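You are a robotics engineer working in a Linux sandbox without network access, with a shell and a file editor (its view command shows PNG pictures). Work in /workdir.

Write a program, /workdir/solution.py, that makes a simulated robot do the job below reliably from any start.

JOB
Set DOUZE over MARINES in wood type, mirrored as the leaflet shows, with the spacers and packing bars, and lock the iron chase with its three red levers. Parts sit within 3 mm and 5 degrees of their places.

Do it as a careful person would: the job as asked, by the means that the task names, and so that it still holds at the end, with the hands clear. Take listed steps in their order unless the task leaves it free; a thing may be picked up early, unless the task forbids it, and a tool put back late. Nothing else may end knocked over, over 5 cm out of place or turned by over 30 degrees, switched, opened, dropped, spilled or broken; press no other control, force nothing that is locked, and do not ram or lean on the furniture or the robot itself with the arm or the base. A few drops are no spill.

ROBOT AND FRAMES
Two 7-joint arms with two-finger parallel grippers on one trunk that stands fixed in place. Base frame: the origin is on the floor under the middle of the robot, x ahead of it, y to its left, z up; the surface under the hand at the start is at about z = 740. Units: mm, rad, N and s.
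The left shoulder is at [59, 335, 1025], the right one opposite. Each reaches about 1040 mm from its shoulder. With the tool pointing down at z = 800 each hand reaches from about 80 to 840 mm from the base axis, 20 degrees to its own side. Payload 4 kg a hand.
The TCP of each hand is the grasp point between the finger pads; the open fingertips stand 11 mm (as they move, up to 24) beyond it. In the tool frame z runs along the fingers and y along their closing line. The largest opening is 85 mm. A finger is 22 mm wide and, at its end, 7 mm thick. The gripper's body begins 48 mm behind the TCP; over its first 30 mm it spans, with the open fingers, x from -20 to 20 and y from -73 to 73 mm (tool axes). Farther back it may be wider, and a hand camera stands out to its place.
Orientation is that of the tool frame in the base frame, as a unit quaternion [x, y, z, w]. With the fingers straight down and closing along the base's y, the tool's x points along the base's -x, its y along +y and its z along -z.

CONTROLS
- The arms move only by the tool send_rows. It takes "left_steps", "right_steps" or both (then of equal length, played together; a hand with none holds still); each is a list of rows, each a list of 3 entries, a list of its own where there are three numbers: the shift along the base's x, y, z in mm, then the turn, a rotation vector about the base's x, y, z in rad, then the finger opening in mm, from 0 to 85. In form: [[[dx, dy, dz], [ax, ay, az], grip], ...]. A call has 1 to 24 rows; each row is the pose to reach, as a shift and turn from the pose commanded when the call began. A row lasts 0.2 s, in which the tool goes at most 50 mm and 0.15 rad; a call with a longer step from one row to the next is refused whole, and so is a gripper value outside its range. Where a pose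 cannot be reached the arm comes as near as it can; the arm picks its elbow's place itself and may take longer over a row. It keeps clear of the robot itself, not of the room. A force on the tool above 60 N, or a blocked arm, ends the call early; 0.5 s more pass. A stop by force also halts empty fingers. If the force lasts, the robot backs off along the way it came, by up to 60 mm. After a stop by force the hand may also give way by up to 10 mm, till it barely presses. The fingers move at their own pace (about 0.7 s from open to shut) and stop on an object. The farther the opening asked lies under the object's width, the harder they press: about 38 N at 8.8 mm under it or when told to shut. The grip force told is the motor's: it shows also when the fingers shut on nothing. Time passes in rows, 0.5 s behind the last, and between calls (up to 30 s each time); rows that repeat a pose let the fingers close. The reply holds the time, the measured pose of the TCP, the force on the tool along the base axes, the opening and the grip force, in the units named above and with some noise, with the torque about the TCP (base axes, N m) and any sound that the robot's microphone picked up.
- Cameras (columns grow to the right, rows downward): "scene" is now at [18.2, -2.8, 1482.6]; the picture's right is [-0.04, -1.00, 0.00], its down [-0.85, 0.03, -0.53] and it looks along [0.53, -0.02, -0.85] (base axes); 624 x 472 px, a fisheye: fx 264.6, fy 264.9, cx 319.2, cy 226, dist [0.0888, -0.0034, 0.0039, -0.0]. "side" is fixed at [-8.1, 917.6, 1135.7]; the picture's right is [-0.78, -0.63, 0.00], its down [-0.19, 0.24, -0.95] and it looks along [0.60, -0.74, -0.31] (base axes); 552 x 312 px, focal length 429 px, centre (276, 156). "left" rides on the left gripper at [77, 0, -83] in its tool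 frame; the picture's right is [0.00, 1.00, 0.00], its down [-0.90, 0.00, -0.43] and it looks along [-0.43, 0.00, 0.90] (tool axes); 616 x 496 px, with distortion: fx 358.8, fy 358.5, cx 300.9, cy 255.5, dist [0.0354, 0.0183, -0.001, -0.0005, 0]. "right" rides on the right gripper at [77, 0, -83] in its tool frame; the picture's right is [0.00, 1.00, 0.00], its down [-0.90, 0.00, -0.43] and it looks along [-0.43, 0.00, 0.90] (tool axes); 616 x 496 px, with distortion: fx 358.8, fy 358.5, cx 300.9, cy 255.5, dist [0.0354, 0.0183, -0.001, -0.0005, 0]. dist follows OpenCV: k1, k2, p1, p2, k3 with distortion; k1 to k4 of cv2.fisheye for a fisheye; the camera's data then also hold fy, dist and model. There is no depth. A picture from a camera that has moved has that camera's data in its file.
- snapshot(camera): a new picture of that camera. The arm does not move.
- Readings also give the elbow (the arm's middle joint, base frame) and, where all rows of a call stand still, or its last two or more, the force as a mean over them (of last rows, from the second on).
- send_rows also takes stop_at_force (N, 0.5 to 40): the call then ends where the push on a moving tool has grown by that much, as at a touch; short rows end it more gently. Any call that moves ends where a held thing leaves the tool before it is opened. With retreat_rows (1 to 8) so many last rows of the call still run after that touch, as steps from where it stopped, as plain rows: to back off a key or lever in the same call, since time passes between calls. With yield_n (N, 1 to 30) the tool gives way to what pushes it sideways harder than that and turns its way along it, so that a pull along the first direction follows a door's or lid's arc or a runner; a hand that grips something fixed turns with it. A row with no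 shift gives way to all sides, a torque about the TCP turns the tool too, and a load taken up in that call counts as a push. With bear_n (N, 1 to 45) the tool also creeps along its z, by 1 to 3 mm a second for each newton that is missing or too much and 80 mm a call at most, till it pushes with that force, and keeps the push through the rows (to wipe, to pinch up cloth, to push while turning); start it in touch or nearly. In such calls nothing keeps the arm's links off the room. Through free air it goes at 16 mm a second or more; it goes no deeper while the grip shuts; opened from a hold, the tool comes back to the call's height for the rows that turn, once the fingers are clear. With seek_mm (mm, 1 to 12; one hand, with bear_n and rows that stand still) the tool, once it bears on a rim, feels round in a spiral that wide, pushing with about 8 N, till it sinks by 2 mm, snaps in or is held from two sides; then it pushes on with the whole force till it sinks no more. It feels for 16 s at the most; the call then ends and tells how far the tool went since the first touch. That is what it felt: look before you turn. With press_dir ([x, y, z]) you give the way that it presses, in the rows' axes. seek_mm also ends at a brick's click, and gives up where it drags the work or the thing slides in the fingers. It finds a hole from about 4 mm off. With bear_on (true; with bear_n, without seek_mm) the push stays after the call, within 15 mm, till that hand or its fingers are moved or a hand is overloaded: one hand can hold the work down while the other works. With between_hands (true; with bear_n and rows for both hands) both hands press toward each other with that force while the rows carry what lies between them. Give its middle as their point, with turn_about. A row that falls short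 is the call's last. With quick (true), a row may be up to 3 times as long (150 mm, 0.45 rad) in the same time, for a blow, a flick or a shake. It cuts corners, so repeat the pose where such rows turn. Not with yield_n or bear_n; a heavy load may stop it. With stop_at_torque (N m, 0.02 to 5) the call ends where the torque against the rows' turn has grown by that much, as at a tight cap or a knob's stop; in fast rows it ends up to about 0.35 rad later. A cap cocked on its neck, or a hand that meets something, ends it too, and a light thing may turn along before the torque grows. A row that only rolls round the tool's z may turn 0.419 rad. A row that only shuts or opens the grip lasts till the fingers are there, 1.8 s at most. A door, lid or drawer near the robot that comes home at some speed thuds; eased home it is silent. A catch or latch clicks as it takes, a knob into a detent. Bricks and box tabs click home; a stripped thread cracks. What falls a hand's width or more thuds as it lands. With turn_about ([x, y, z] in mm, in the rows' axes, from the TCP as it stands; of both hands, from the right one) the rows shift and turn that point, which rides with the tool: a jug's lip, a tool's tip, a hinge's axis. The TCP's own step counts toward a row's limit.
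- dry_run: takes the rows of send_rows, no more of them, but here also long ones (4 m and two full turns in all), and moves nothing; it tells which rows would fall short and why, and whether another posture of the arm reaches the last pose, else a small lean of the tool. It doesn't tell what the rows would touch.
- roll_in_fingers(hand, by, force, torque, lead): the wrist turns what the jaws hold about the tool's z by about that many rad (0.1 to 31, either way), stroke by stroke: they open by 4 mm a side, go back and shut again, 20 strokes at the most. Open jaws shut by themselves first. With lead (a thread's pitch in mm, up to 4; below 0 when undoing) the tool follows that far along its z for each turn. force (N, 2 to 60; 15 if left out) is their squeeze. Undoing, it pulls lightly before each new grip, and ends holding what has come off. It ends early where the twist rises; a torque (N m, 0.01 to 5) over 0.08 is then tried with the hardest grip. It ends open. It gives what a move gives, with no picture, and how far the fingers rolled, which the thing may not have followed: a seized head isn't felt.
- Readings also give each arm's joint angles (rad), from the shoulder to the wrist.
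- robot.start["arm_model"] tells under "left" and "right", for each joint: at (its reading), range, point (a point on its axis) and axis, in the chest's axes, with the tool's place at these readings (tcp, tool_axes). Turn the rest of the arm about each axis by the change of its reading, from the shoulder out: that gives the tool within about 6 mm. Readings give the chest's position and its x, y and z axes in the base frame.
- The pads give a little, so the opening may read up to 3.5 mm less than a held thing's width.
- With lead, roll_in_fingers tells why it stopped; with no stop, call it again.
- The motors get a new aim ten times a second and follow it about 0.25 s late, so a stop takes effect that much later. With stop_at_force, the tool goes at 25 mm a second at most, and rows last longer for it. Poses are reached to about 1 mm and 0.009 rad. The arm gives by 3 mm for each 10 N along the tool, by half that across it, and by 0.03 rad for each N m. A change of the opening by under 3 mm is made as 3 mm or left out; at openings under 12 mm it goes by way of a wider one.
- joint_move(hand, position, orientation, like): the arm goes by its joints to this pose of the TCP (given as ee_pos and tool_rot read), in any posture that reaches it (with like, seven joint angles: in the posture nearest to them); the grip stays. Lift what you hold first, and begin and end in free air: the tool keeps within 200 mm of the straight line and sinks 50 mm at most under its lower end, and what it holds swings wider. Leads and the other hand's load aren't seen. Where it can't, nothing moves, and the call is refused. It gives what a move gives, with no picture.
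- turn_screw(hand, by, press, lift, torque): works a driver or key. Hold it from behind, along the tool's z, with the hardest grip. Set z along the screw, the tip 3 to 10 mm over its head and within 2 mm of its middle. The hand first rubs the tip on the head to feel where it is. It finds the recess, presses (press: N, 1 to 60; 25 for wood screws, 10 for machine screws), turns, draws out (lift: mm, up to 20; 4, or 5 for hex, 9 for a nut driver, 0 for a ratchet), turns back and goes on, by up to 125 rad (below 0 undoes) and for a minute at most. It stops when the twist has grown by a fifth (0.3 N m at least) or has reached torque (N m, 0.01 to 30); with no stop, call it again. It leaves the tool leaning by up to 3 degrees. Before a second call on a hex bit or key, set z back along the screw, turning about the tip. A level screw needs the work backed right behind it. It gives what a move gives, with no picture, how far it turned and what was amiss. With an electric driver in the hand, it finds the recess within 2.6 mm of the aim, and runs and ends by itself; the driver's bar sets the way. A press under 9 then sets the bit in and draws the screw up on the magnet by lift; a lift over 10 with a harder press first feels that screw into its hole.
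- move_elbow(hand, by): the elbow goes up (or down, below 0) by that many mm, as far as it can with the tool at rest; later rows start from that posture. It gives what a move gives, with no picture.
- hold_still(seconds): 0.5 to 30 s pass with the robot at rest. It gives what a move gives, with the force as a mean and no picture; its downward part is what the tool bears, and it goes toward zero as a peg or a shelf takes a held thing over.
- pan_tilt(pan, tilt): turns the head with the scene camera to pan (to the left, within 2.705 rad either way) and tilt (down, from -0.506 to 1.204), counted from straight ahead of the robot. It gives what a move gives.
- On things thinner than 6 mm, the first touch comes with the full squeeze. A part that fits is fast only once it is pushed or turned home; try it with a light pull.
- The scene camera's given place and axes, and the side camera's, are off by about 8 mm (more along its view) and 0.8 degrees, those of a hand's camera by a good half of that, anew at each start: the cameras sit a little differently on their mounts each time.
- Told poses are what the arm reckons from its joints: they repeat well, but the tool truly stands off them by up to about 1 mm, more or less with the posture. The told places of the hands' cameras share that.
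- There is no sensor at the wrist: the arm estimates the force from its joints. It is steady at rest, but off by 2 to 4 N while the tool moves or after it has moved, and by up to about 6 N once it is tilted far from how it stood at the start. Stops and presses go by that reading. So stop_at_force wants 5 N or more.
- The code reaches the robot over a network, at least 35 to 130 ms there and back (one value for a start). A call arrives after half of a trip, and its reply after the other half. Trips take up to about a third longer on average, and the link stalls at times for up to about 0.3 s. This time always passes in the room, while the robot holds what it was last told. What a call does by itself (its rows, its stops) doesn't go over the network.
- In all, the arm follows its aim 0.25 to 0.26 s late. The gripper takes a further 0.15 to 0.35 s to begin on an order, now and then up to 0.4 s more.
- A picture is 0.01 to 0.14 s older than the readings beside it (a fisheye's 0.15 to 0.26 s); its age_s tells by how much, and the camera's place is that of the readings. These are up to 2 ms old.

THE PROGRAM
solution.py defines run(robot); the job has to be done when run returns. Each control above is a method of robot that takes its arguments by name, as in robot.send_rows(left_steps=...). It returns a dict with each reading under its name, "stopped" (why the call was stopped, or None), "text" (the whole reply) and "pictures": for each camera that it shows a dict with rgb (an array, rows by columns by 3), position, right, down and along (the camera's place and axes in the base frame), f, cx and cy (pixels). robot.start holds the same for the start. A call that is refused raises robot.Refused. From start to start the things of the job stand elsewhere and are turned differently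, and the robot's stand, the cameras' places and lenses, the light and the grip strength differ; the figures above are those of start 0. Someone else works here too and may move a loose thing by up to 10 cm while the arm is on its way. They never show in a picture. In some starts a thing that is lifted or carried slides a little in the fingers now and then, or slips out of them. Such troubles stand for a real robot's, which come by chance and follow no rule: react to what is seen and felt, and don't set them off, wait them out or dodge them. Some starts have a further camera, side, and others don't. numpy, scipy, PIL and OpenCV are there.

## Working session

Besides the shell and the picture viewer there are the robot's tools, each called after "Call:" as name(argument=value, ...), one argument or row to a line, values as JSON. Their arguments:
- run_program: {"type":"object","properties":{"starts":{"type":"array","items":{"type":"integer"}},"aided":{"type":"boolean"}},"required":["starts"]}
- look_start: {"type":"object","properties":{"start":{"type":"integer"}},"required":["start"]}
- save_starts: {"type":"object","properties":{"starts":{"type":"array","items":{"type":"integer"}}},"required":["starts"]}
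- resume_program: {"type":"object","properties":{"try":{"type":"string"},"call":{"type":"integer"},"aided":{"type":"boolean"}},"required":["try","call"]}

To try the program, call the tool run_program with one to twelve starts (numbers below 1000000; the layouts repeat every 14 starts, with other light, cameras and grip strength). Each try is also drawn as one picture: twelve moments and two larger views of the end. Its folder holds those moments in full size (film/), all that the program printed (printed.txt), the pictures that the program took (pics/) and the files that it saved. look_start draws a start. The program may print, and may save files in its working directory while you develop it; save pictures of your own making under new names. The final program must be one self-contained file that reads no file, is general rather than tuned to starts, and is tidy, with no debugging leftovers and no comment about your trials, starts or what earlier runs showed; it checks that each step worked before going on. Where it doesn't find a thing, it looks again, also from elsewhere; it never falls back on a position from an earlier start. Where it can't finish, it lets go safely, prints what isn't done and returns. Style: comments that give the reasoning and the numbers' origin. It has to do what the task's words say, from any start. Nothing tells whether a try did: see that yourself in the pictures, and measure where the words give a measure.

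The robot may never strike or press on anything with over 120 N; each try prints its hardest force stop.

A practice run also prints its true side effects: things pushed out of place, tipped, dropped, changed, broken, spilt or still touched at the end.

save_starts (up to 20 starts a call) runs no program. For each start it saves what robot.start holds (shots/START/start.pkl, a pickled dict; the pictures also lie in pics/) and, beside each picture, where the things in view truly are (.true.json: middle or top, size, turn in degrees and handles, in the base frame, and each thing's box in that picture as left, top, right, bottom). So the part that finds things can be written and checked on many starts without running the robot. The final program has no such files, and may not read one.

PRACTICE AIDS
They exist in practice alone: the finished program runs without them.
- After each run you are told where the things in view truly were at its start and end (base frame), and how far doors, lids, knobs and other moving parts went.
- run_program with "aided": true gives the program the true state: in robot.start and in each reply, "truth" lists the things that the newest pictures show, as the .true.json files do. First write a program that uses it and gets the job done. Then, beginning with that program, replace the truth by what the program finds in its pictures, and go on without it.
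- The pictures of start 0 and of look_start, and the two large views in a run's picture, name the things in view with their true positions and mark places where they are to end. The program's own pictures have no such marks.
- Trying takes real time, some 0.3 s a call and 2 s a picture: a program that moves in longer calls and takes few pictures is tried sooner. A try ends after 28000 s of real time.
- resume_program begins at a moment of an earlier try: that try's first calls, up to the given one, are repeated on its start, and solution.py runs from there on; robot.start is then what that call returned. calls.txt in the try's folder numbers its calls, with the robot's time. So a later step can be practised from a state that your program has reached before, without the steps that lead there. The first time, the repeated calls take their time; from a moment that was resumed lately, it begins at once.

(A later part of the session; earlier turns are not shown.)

```bash
cd /workdir && grep -n -i "start\b\|trial\|run 0\|earlier\|practice\|debug\|TODO\|print(" solution.py | cut -c1-160; wc -l src/*
```

```text
836:        best, start = -1.0, guess
838:            turned = start @ turn(z=yaw)
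1069:def between(start, goal, step=ROW_SHIFT):
1071:    way = goal[:3, 3] - start[:3, 3]
1072:    swing = rotation_vector(goal @ inverse(start))
1074:    return [shift(*way * share) @ about(start[:3, 3], turn(*swing * share)) @ start
1078:def through(start, *legs):
1080:    poses = [start]
1096:        start = robot.start
1097:        joints = np.array(start["arm_model"][side]["point"])
1098:        self.shoulder = start["chest position"] + np.r_[joints[0, :2], joints[1, 2]]
1107:        self.read(start)
1108:        self.camera = inverse(self.pose) @ View(start["pictures"][side]).told
1195:    def route(self, start, goal, obstacles):
1196:        """Poses from start to goal that keep clear: directly, or else with the wrist drawn
1199:        first, last = self.posture(start), self.posture(goal)
1200:        room = min(12.0, *(clearance(apply(end, points), obstacles) - 1 for end in (start, goal)))
1204:            path = [start]
1213:                return through(start, *((pose, ROW_SHIFT) for pose in [*path[1:], goal]))
1373:        """Whether an earlier finding stands, unless the new picture plainly gainsays it: a
1765:    start: np.ndarray
1767:    distance: float         # from the start until the part is where it is wanted
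1793:            start = shift(*face - RUN_UP * direction + side * across + height * UP - lead) @ pose
1794:            end = shift(*direction * (RUN_UP + distance)) @ start
1795:            options += [(awkwardness(arm, start) + 0.1 * abs(side) + 0.05 * height
1796:                         + np.linalg.norm(start[:3, 3] - arm.pose[:3, 3]).clip(0, 300) / 500
1797:                         + 0.05 * abs(arm.posture(start)[3] - arm.posture(arm.pose)[3]),
1798:                         Push(arm, start, direction, RUN_UP + distance))
1799:                        for arm in arms if arm.reaches(end, raised(start, LIFT))]
1805:        room = min(hand_room(bench, shift(*direction * way) @ push.start, SHUT, floor, part)
1860:        start = self.aloft(arm, arm.pose)
1861:        climb = between(arm.pose, start, 12) if start[2, 3] > arm.pose[2, 3] + 2 else []
1862:        path = climb + arm.route(start, goal, self.bench.things())
2217:        start = raised(arm.pose, 0.5)
2218:        arm.feel(7, (shift(*direction * (way + 1.5)) @ start, 1.2))
2250:        self.travel(arm, raised(push.start, LIFT - STONE_HEIGHT), SHUT)
2251:        if arm.feel(9, (raised(push.start, 5), 4), (push.start, 2)):
2253:        arm.feel(10, (shift(*direction * max(push.distance - 4, 1)) @ push.start, 3),
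2254:                 (shift(*direction * (push.distance + overshoot)) @ push.start, 1))
2255:        gone = (arm.pose - push.start)[:3, 3] @ direction
2342:                print(f"Trying again at the {name}: {why}.")
2360:        def arc(start, end):
2361:            count = int(abs(end - start) / 0.09) + 2        # under 3 mm a row
2362:            return [pose_at(angle) for angle in np.linspace(start, end, count)[1:]]
2432:                print(f"Trying again: {why}.")
2456:        print("DOUZE over MARINES is set and the chase is locked.")
2458:        print(f"Not finished: {why} ({job.left_to_do()}).")
2462:        print(f"A hand is not back at rest: {why}.")
    58 src/a_head.py
    35 src/b_glyphs.py
   196 src/c_geom.py
   391 src/d_vision.py
   127 src/dz_hunt.py
   234 src/e_chase.py
   233 src/f_arm.py
   103 src/g_bench.py
   457 src/h_plan.py
   628 src/i_job.py
    78 src/z_dev.py
  2540 total
```

```bash
cd /workdir && sed -n 1835,2462p solution.py | head -330
```

```text
# ---------------------------------------------------------------------- the job

SIGHT = np.array([0.0, -0.2, 1.0]) / np.hypot(0.2, 1.0)     # in the picture, above the fingers
FIELD = (0.65, 0.3)     # how far from there the picture is free, as tangents across and up


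class Job:
    def __init__(self, robot):
        self.robot = robot
        self.arms = [Arm(robot, "left"), Arm(robot, "right")]
        self.bench = None
        self.focus = None       # where the part in work was last known to be
        self.errand = None      # the arm that last set out, and its goal
        self.stubborn = set()   # slots whose parts pushing does not bring home

    # ------------------------------------------------------------ getting about

    def aloft(self, arm, pose, height=LIFT):
        """The pose, lifted if need be until hand and load clear all that lies about."""
        lowest = apply(pose, arm.bulk())[:, 2].min()
        return raised(pose, max(self.bench.table_z + height - lowest, 0))

    def go(self, arm, goal):
        """Straight up, and then over to the goal."""
        start = self.aloft(arm, arm.pose)
        climb = between(arm.pose, start, 12) if start[2, 3] > arm.pose[2, 3] + 2 else []
        path = climb + arm.route(start, goal, self.bench.things())
        arm.mind_wall(goal)
        arm.follow(path)

    def park(self, arm):
        """Draw a hand back to its own side, out of the other's way and the head's view."""
        if apart(arm.rest, arm.pose) > 20:
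            self.go(arm, arm.rest)

    def travel(self, arm, goal, grip=None):
        for other in self.arms:
            if other is not arm:
                self.park(other)
        if grip is not None:
            # The fingers must not change their opening among the parts.
            if self.aloft(arm, arm.pose)[2, 3] > arm.pose[2, 3] + 18:
                arm.move((self.aloft(arm, arm.pose), 12))
            arm.grip = grip
        self.errand = arm, goal
        self.go(arm, goal)

    def look_at(self, target, distance, arms=None, yaws=None, extent=(), sidestep=0.0):
        """A picture of a spot, and of the points of its extent, from as nearly straight
        above as a hand can get. A sidestep twists the hand from where it is, for a
        second look from another side and out of the glare."""
        options, points = [], np.vstack([target, *extent])
        for arm in arms or self.arms:
            outward = np.arctan2(*(target - arm.shoulder)[1::-1])
            here = arm.posture(arm.pose)
            sight = arm.camera[:3, :3] @ SIGHT
            for yaw, lean in itertools.product(yaws or np.radians(np.arange(0, 360, 30)),
                                               np.radians((0, 12, 24, 36, 48, -15))):
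                pose = turn(z=outward) @ turn(y=-lean) @ turn(z=yaw - outward) @ DOWN
                pose = shift(*target - apply(pose, arm.camera[:3, 3] + distance * sight)) @ pose
                if arm.reaches(pose):
                    there = arm.posture(pose)
                    slant = np.arccos(-pose[2, :3] @ sight)
                    seen = apply(inverse(pose @ arm.camera), points)
                    outside = np.abs(seen[:, :2] / seen[:, 2:] - SIGHT[:2]) > FIELD
                    cost = (3 * max(slant, 0.3) + abs(lean) + abs(there[1]) / 2 + 2 * outside.any()
                            + (0.2 + sidestep / 2) * abs(abs(there[3] - here[3]) - sidestep)
                            + min(np.linalg.norm((pose - arm.pose)[:3, 3]), 300) / 600)
                    options.append((cost, arm, pose))
        for _, arm, pose in sorted(options, key=lambda option: option[0]):
            hand = apply(pose, arm.bulk())
            ray = np.linspace(apply(pose, arm.camera[:3, 3]), target, 12)
            if (hand[:, 2].min() > self.bench.table_z + LIFT - 7
                    and clearance(np.vstack([hand, ray]), self.bench.tall) > 15):
                self.travel(arm, pose)
                return arm.look()
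        raise Setback("no hand can look at that spot")

    def glance(self, target, distance, **options):
        """The same, or None if no hand gets there."""
        try:
            return self.look_at(target, distance, **options)
        except Setback:
            self.recover()
            return None

    def look_at_parts(self, *parts, sidestep=0.0):
        corners = np.vstack([part.corners() for part in parts])
        low, high = corners.min(0), corners.max(0)
        return self.look_at((low + high) / 2, 180 + 0.35 * max(np.linalg.norm(high - low) - 60, 0),
                            extent=corners, sidestep=sidestep)

    # ---------------------------------------------------------- finding the way

    def overview(self, pan=0.0, tilt=0.85):
        self.robot.pan_tilt(pan=pan, tilt=tilt)
        self.robot.hold_still(seconds=0.5)      # the head's pictures lag by a quarter second
        return View(self.robot.snapshot(camera="scene")["pictures"]["scene"])

    def find_fixtures(self):
        """What stands on the table, roughly, with the head's camera. Gives the spots
        that look like wood."""
        for arm in self.arms:
            arm.untangle()
        # The search starts from the middle of the table and spreads over all that both
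        # hands reach.
        ahead = shift(680, -100, TABLE_Z + STONE_HEIGHT) @ turn(z=np.pi / 2)
        for pan, tilt in ((0.0, 0.85), (0.25, 0.95), (-0.25, 0.75)):
            view = self.overview(pan, tilt)
            chase, chase_score = Chase.find([view], ahead, (240, 320, 0.6))
            leaflet, leaflet_score = find_leaflet(view, chase)
            if min(chase_score, leaflet_score) > 0.45:
                spots, tall = find_patches(view, chase, leaflet)
                self.bench = Bench(chase, [leaflet, *tall])
                for arm in self.arms:
                    arm.wall = chase.middle[1] - WALL
                return np.reshape(spots, (-1, 3))
        raise Stuck("the chase and the leaflet were not found")

    def gauge(self, arm):
        """Seat a hand's camera and find the chase as this arm reckons it."""
        chase = self.bench.chase
        arm.grip = SHUT
        # Turning the hand tells the camera's shift from the chase's; looking from both
        # ends tells the camera's roll from the chase's turn.
        stations = ((0, 280, 114, 64), (30, 220, 0, 110), (75, 230, 230, 110),
                    (120, 240, 10, 40), (165, 220, 220, 50), (205, 240, 0, 110),
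                    (245, 220, 230, 100), (280, 240, 60, 70))
        views = [view for degrees, distance, u, v in stations
                 if (view := self.glance(apply(chase.pose, [u, v, 0]), distance, arms=[arm],
                                         yaws=[arm.sign * np.radians(degrees)]))]
        pose = locate_chase(views, chase.pose) if len(views) > 3 else None
        if pose is None:
            raise Setback("the pictures of the chase do not agree")
        pose[2, 3] = self.touch_stone(arm, pose)
        arm.mount, pose, _ = calibrate(views, pose)
        arm.tint = Chase(pose).table_tint(views)
        return pose

    def touch_stone(self, arm, chase_pose):
        """The height of the stone, by a touch in the empty middle of the chase."""
        for lean, flip in itertools.product(np.radians((0, 8, 16, 24)), (np.pi, 0)):
            pose = turn(y=-lean) @ turn(z=flip) @ DOWN
            tips = apply(pose, hand_points(SHUT))[:, 2].min()
            pose = shift(*apply(chase_pose, [INNER[0] / 2 + 30 * arm.sign, 65, -tips])) @ pose
            if arm.reaches(pose, raised(pose, 50)):
                self.travel(arm, raised(pose, 50), SHUT)
                if not (arm.feel(8, (raised(pose, 4), 4)) or arm.feel(7, (raised(pose, -25), 1))):
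                    raise Setback("the stone was not felt")
                return apply(arm.pose, hand_points(SHUT))[:, 2].min()
        raise Stuck("the chase is out of reach")

    def get_bearings(self):
        spots = self.find_fixtures()
        poses = [self.persist(3, self.gauge, arm) for arm in self.arms]
        found = [Chase(pose) for pose in poses]
        # Each arm with its camera is true to 2 mm or so.
        if np.linalg.norm(found[0].middle - found[1].middle) > 7:
            raise Stuck("the two hands do not agree on where the chase is")
        chase = Chase(poses[0] @ about([INNER[0] / 2, INNER[1] / 2, 0],
                                       turn(z=wrap(yaw_of(poses[1]) - yaw_of(poses[0])) / 2)))
        for arm, own in zip(self.arms, found):
            arm.offset = chase.middle - own.middle
        # The head camera's error is much the same round the chase as at it.
        error = shift(*chase.middle - self.bench.chase.middle)
        self.bench = Bench(chase, [box.at(error @ box.pose) for box in self.bench.tall])
        return apply(error, spots)

    # -------------------------------------------------------- finding the parts

    def inspect(self, spot, distance, radius, **options):
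        """Look at a spot, if a hand can, and note what lies round it."""
        bench = self.bench
        floor = bench.floor_under(spot)
        view = self.glance(np.r_[spot[:2], floor + 10], distance, **options)
        if view:
            if floor == bench.stone_z:
                bench.observe(view, floor, spot, radius)
            bench.observe(view, bench.table_z, spot, radius)
        return view

    def survey(self, spots, enough=lambda: False):
        """Look at all these spots, from right to left, from near enough to read a letter."""
        spots = spots[np.argsort(spots[:, 1])]
        around = lattice((-25, 25), (-25, 25))
        while len(spots) and not enough():
            aim = spots[np.linalg.norm(spots - spots[0], axis=1) < 150].mean(0)
            view = self.inspect(aim, 270, 280)
            if view is None or not view.shows(spots[0] + around).all():
                view = self.inspect(spots[0], 240, 280)
            spots = spots[1:]
            if view is not None and len(spots):
                spots = spots[~view.shows(spots[:, None] + around).all(1)
                              | (np.linalg.norm(spots - view.eye, axis=1) > 330)
                              | (view.sample(np.float32(view.outline(self.bench.tall)), spots) > 0)]
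        self.clear_up(enough)

    def clear_up(self, enough):
        """Look closer, twice if need be, at whatever was not made out or only from afar."""
        for sidestep in (0.0, 2.0):
            for box in sorted(self.bench.loose, key=lambda box: box.centre[1]):
                if not enough() and box in self.bench.loose and (
                        self.bench.doubtful(box) or box.seen_from > 400):
                    long = max(box.size) > 70 or box.seen_from == np.inf
                    self.inspect(box.centre, 270 if long else 200, 170,
                                 extent=box.corners(), sidestep=sidestep)

    def rummage(self, kind, spot):
        """Look from three sides for a part that has fallen on or against other things.
        If it is there, take it out at once, as it hides what lies under it."""
        bench = self.bench
        spot = np.r_[spot[:2], bench.floor_under(spot) + 15]
        views = [view for side in (0, 120, 240) if (view := self.glance(
            spot, 250, yaws=[np.radians(side + degrees) for degrees in (-20, 0, 20)]))]
        if len(views) < 2:
            return
        known = [bench.chase.stone(), *bench.chase.ironwork(),
                 *itertools.filterfalse(bench.doubtful, bench.parts)]
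        part, gain = Scene(views, known, bench.table_z, spot).find(kind, 80)
        if gain > LEAST_GAIN:
            bench.parts = [box for box in bench.parts if not bench.doubtful(box)
                           or clearance(box.surface(), [part]) > 5] + [part]
            self.focus = part.centre
            slot = next(slot for slot in bench.open_slots() if slot.kind == kind)
            try:
                self.carry(plan_fetching(bench, self.arms, [part], slot), slot)
            finally:
                bench.swap(part, None)

    def search(self, kind):
        """Look for a part: round where it last was, on the stone, and at last all over."""
        bench = self.bench

        def found():
            return kind not in bench.note_losses()

        def rummage_at(spots):
            for spot in spots:
                if not found():
                    self.rummage(kind, spot)

        def strays():
            return [box.centre for box in bench.loose if bench.doubtful(box)]
        middle, focus = bench.chase.middle - 10 * UP, self.focus
        if focus is not None:
            self.survey(focus[None], found)
            self.survey(focus + np.array([[0, -90, 0], [-90, 0, 0], [90, 0, 0], [0, 90, 0]]), found)
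            nearest = sorted(strays(), key=lambda spot: np.linalg.norm(spot - focus))[:2]
            rummage_at([*nearest, focus])
        if not found():
            self.inspect(middle, 260, 190)
        rummage_at(middle + np.array([[0, -70, 0], [0, 70, 0]]))
        grid = middle + lattice(range(-360, 361, 90), range(-600, 601, 100))
        self.survey(np.array([spot for spot in grid if bench.chase.within_work_area(spot) and
                              clearance(spot[None], bench.standing()) > 10]), found)
        rummage_at(strays())
        if not found():
            raise Stuck(f"the {kind} was not found")

    def refit(self, view, part, least=FAIR_MATCH):
        """Where a part lies by this picture, starting from where it should be; or None."""
        found, score = match(view, part, self.bench.clutter(part))
        if part.slot and 0 < score < GOOD_MATCH:
            # Between neighbours few edges show, and a sheen on the wood can mislead the fit.
            unmoved = Window(view, part, self.bench.clutter(part)).likeness(part.pose)
            if unmoved > score - 0.1:
                found, score = part, max(unmoved, score)
        return self.bench.swap(part, found) if score > least else None

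    def right_way_round(self, view, part):
        """S and Z are nearly the same upside down (Z to 0.3 mm), so it may take more than
        one look until one way fits clearly better."""
        ways, lead = [part, part.at(part.pose @ HALF_TURN)], 0.0
        for looks in range(4):
            if looks:
                view = self.look_at_parts(part, sidestep=1.5)
            scores = [match(view, way, self.bench.clutter(part), (1.5, 0.4))[1] for way in ways]
            lead += scores[0] - scores[1]
            if abs(lead) > 0.005:
                break
        return self.bench.swap(part, ways[int(lead < 0)])

    # ------------------------------------------------------------ moving a part

    def grip(self, transfer):
        """Shut the fingers on a part. Gives its pose in the tool frame."""
        arm, part = transfer.arm, transfer.part
        arm.set_grip(transfer.width - 12)       # 9 mm under the width gives the full grip
        if not transfer.holds:
            arm.set_grip(transfer.opening)
            raise Setback(f"the fingers did not close on the {part.kind}")
        # The pads have centred the part between them and squared it up.
        missed = apply(inverse(arm.pose), transfer.pick[:3, 3])
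        hold = shift(missed[0], 0, missed[2]) @ transfer.hold
        arm.load = apply(hold, box_points(part.size, 12.0))
        return hold

    def take(self, transfer):
        arm, pick = transfer.arm, transfer.pick
        if apart(raised(pick, HOVER), arm.pose) > 10 or arm.grip != transfer.opening:
            self.travel(arm, raised(pick, HOVER), transfer.opening)
        # The fingers come down along the part's own sides, which may be tilted.
        entry, near = (shift(*way * transfer.part.levelling[2, :3]) @ pick for way in (17.5, 6))
        arm.move((raised(entry, 15), 25))
        self.bench.swap(transfer.part, None)
        if arm.feel(9, (entry, 4), (near, 4), (pick, 2)):
            raise Setback("the fingers met something on the way down")
        return self.grip(transfer)

    def hand_over(self, give, hold):
        """Pass the held part to the other hand. Gives its pose in that hand's frame."""
        take = give.onward
        self.travel(give.arm, give.landed.pose @ inverse(hold))
        if not give.holds:
            raise Setback(f"the {give.part.kind} slipped out")
        take.arm.grip = take.opening
        self.go(take.arm, take.pick @ STANDOFF)
        try:
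            if take.arm.feel(9, (take.pick, 3)):
                raise Setback("the fingers met something on the way in")
            hold = self.grip(take)
        except Setback:
            take.arm.move((take.pick @ STANDOFF, 10))
            raise
        give.arm.set_grip(give.release)
        give.arm.load = NO_LOAD
        give.arm.move((give.arm.pose @ STANDOFF, 10))
        return hold
```

```bash
cd /workdir && sed -n 2165,2462p solution.py
```

```text
    def lower(self, transfer, place, inward=None):
        """Bring the held part over a place and down until it touches. Tells if it is down.

        A bar has only 3 mm to either side down there, but over the cams there is more
        room. So it comes in farther out, and nudges the type inward before it goes on."""
        arm, legs = transfer.arm, [(raised(place, 4), 4), (raised(place, -1), 1)]
        if inward is not None:
            legs = [(shift(*inward * way + (CAM_HEIGHT + 2) * UP) @ place, step)
                    for way, step in ((-3, 4), (2, 1), (0, 1))] + legs
        self.travel(arm, self.aloft(arm, legs[0][0]))
        if transfer.holds:
            arm.feel(8, *legs)
        if not transfer.holds:
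            raise Setback(f"the {transfer.part.kind} slipped out")
        return arm.pose[2, 3] < place[2, 3] + 7

    def let_go(self, arm, opening, part):
        arm.set_grip(opening)
        arm.load = NO_LOAD
        self.bench.swap(None, part)
        self.focus = part.centre
        arm.move((raised(arm.pose, 26), 7))

    def carry(self, transfer, slot):
        """Take a part and set it down; if that fails, put it back."""
        origin, hold = transfer, self.take(transfer)
        arm, bench = transfer.arm, self.bench
        try:
            if transfer.onward:
                hold, transfer = self.hand_over(transfer, hold), transfer.onward
            arm, landed = transfer.arm, transfer.landed
            among_cams = "bar" in slot.kind and bench.floor_under(landed.centre) == bench.stone_z
            inward = -bench.chase.pose[:3, slot.slack().argmax()] if among_cams else None
            if not self.lower(transfer, landed.pose @ inverse(hold), inward):
                raise Setback("something lies where the part should go")
            if np.any(transfer.sidle):
                self.sidle(arm, landed.at(arm.pose @ hold), slot)
        except Setback:
            self.focus = (arm.pose @ hold)[:3, 3]
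            if transfer.holds and transfer is origin:
                self.lower(transfer, transfer.pick)
                self.let_go(arm, transfer.opening, transfer.part)
            raise
        missed = (arm.pose @ hold - landed.pose)[:2, 3]
        self.let_go(arm, transfer.release, landed.at(shift(*missed) @ landed.pose))

    def sidle(self, arm, part, slot):
        """Slide the held part over the stone until it touches what it is to lie against,
        on the side where no finger is in the way."""
        chase = self.bench.chase
        axis = int(abs(arm.pose[:3, 1] @ chase.pose[:3, 0]) > 0.7)
        way, direction = slot.error(chase, part)[0][axis], -chase.pose[:3, axis]
        start = raised(arm.pose, 0.5)
        arm.feel(7, (shift(*direction * (way + 1.5)) @ start, 1.2))
        # Let go under pressure, the part would spring away.
        arm.move((shift(*direction * -1.8) @ arm.pose, 1))

    def fetch(self, parts, slot):
        """Plan a transfer, check it by a close look just before, and carry it out."""
        transfer = plan_fetching(self.bench, self.arms, parts, slot)
        arm, part = transfer.arm, transfer.part
        self.focus = part.centre
        self.travel(arm, raised(transfer.pick, HOVER), transfer.opening)
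        view = arm.look()
        if Window(view, part).share_shown() < 0.9:
            view = self.look_at_parts(part)
        self.bench.observe(view, self.bench.floor_under(part.centre), part.centre, 110)
        seen = next((box for box in self.bench.loose
                     if box.kind == part.kind and overlap(box, part)), None)
        if not seen or not (checked := self.refit(view, seen)):
            self.bench.swap(seen, None)
            raise Setback(f"the {part.kind} is not where it was")
        if part.kind in ("S", "Z") and checked.upright:
            checked = self.right_way_round(view, checked)
        if part.kind == slot.kind:
            parts = [checked]
        else:
            parts = [box for box in self.bench.loose if box.kind == slot.kind]
        self.carry(plan_fetching(self.bench, self.arms, parts, slot), slot)

    def push(self, part, direction, distance, overshoot):
        push = plan_push(self.bench, self.arms, part, direction, distance)
        if not push:
            return False
        arm, self.focus = push.arm, part.centre
        self.travel(arm, raised(push.start, LIFT - STONE_HEIGHT), SHUT)
        if arm.feel(9, (raised(push.start, 5), 4), (push.start, 2)):
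            raise Setback("the fingers met something on the way down")
        arm.feel(10, (shift(*direction * max(push.distance - 4, 1)) @ push.start, 3),
                 (shift(*direction * (push.distance + overshoot)) @ push.start, 1))
        gone = (arm.pose - push.start)[:3, 3] @ direction
        # Take the pressure off slowly and wholly before the fingers rise.
        back = shift(*-direction * (RUN_UP + 1)) @ arm.pose
        arm.move((back, 1.3), (back, 1), (raised(back, 26), 9))
        self.bench.swap(part, part.at(shift(*direction * min(gone - RUN_UP, distance)) @ part.pose))
        return True

    def measure(self, slots):
        """Look at the parts in these slots and note where they lie. Glare can spoil one
        picture, so a part counts as gone only after a second one from another side."""
        # Last set comes first: it is the likeliest to lie off, and it hides its neighbours.
        unseen = sorted((part for part in self.bench.parts if part.slot in slots),
                        key=lambda part: -SLOTS.index(part.slot))
        # Those that have been seen home before are given the benefit of some doubt.
        for sidestep, least in ((0.0, 0.75), (2.0, 0.6)):
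            view = self.look_at_parts(*unseen, sidestep=sidestep)
            unseen = [part for part in unseen
                      if not self.refit(view, part, least if len(slots) > 1 else FAIR_MATCH)]
            if not unseen:
                return [part for part in self.bench.parts if part.slot in slots]
        for part in unseen:
            self.bench.swap(part, None)
            self.focus = part.centre
        raise Setback(f"the {unseen[0].kind} is not where it was set")

    def close_up(self, slots):
        """Look and push by turns until the parts in these slots sit home. A push on the
        outermost part closes up those behind it too."""
        bench, chase = self.bench, self.bench.chase
        for pushes in range(5 + len(slots) // 3):
            faults = []
            for part in self.measure(slots):
                error, twist = part.slot.error(chase, part)
                # The measure is good to about 0.8 mm; after three pushes that is conceded.
                excess = (error + abs(twist) * np.divide(part.size[1::-1], 2) - part.slot.slack()
                          - 0.8 * (pushes >= 3))
                faults += [(excess[axis], part, axis, error) for axis in (0, 1) if excess[axis] > 0]
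            faults.sort(key=lambda fault: -fault[0])
            # Pressed home while still far off the other way, a part would pivot on a corner.
            if not any(self.push(part, -chase.pose[:3, axis], max(error[axis], 0),
                                 2.0 if error[1 - axis] < 6 else -1.0)
                       for _, part, axis, error in faults):
                break
        # Where no finger gets in, the bars and the cams will close up a few mm more.
        stubborn = [part.slot for excess, part, _, _ in faults if excess > 4]
        self.stubborn.update(stubborn)
        bench.parts = [replace(part, slot=None) if part.slot in stubborn else
                       part.at(part.slot.pose(chase)) if part.slot in slots else part
                       for part in bench.parts]
        if stubborn:
            self.focus = stubborn[0].pose(chase)[:3, 3]
            raise Setback(f"the {stubborn[0].kind} does not go home")

    def set_part(self, slot):
        """One step toward filling a slot."""
        bench = self.bench
        parts = [box for box in bench.loose if box.kind == slot.kind]
        for part in parts:
            if slot.within_pushing(bench.chase, part) and slot not in self.stubborn:
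                bench.swap(part, replace(part, slot=slot))
                return self.close_up([slot])
        self.stubborn.discard(slot)
        return self.fetch(parts, slot)

    def compose(self):
        """Fill the slots in their order. The whole forme is checked before each bar goes
        into its narrow place, after any setback, and at the end."""
        bench, setbacks, steps, checked = self.bench, Counter(), Counter(), None
        while True:
            missing = bench.open_slots()
            slot = missing[0] if missing else None
            name = slot.kind if slot else "forme"
            steps[slot] += 1
            if setbacks[slot] > 8 or steps[slot] > 35:
                raise Stuck(f"the {name} cannot be brought home")
            check_due = not slot or "bar" in slot.kind or setbacks[slot]
            try:
                if lost := bench.note_losses():
                    self.search(lost[0])
                elif check_due and len(missing) not in (checked, len(SLOTS)):
                    self.close_up(SLOTS)
                    checked = len(missing)
                elif slot:
                    self.set_part(slot)
                else:
                    return
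            except Setback as why:
                print(f"Trying again at the {name}: {why}.")
                setbacks[slot] += 1
                checked = None
                arm, goal = self.errand
                arm.troubles.append(goal)
                self.recover()
                bench.note_losses()
                if self.focus is not None:
                    self.inspect(self.focus, 250, 200)

    # ------------------------------------------------------------------ locking

    def swing(self, index):
        """Push a lever round with the shut fingertips until it goes no further."""
        chase = self.bench.chase
        arm, pose_at = plan_swing(self.bench, self.arms, index)
        pivot = inverse(chase.lever_frame(index, 0))

        def arc(start, end):
            count = int(abs(end - start) / 0.09) + 2        # under 3 mm a row
            return [pose_at(angle) for angle in np.linspace(start, end, count)[1:]]

        def reached():
            here, there = (complex(*(pivot @ pose)[:2, 3]) for pose in (arm.pose, pose_at(aim)))
            return aim + np.angle(here / there)
        aim = chase.turned[index] - 0.2         # 6 mm short of the lever
        self.travel(arm, raised(pose_at(aim), 35), SHUT)
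        if arm.feel(9, (pose_at(aim), 3)):
            raise Setback("the fingers met something on the way down")
        # The arm gives by a degree for each 1.5 N, so it is aimed past the stop bit by bit.
        for goal in LEVER_SWING + np.radians((-6, 2, 8, 14, 20, 26)):
            before = reached()
            stop = arm.play(arc(aim, goal), pose_at(aim), stop_at_force=40)
            aim = goal
            if stop:
                aim = reached()
            if stop or np.linalg.norm(arm.force) > 42 or (
                    reached() > LEVER_SWING - 0.1 and reached() - before < np.radians(1.6)):
                break
        arm.play(arc(aim, reached() - 0.2), pose_at(aim))

    def read_levers(self):
        chase = self.bench.chase
        # The picture must take in the levers' whole swing, which is about 2 rad.
        levers = itertools.starmap(chase.lever, itertools.product(range(len(LEVERS)), (0, 1, 2)))
        view = self.look_at_parts(*levers)
        chase.turned = [chase.read_lever(view, index) for index in range(len(LEVERS))]

    def lock(self):
        chase = self.bench.chase
        self.persist(3, self.read_levers)
        for index, _ in itertools.product(range(len(LEVERS)), range(4)):
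            if not chase.locked(index):
                with contextlib.suppress(Stuck):
                    self.persist(1, self.swing, index)
                self.persist(3, self.read_levers)
        if not all(map(chase.locked, range(len(LEVERS)))):
            raise Stuck("a lever does not go home")

    def proof(self):
        """A last look at the locked forme, against the task's 3 mm and 5 degrees."""
        for part in self.measure(SLOTS):
            error, twist = part.slot.error(self.bench.chase, part)
            if np.linalg.norm(error) > 3 or abs(twist) > np.radians(5):
                raise Stuck(f"the {part.kind} has moved in the locking")

    # --------------------------------------------------------------- after trouble

    def recover(self):
        """Get both hands empty and up, in a posture that can be planned from."""
        for arm in self.arms:
            if len(arm.load) and arm.gap > arm.grip + 3:
                arm.feel(8, (raised(arm.pose, self.bench.table_z - arm.pose[2, 3]), 3))
                arm.set_grip(arm.gap + RELEASE)
            # What has slipped out may lie on top of the type, right under the fingers.
            clear = self.aloft(arm, arm.pose, LIFT + 35 * bool(len(arm.load)))
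            arm.load = NO_LOAD
            if apart(clear, arm.pose) > 1:
                arm.play(between(arm.pose, clear, 8))
            if arm.tangled:
                arm.untangle()

    def persist(self, tries, step, *arguments):
        for attempt in range(tries):
            try:
                return step(*arguments)
            except Setback as why:
                self.recover()
                if attempt == tries - 1:
                    raise Stuck(str(why)) from why
                print(f"Trying again: {why}.")

    def withdraw(self):
        """Leave with both hands empty and clear of the work."""
        if self.bench:
            self.recover()
            for arm in self.arms:
                self.persist(2, self.park, arm)

    def left_to_do(self):
        if not self.bench:
            return "nothing is set or locked"
        kinds = ", ".join(slot.kind for slot in self.bench.open_slots())
        levers = sum(not self.bench.chase.locked(index) for index in range(len(LEVERS)))
        return f"not set: {kinds or 'none'}; levers open: {levers}"


def run(robot):
    job = Job(robot)
    try:
        job.survey(job.get_bearings())
        job.compose()
        job.lock()
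        job.proof()
        print("DOUZE over MARINES is set and the chase is locked.")
    except (Stuck, Setback, robot.Refused) as why:
        print(f"Not finished: {why} ({job.left_to_do()}).")
    try:
        job.withdraw()
    except (Stuck, Setback, robot.Refused) as why:
        print(f"A hand is not back at rest: {why}.")
```

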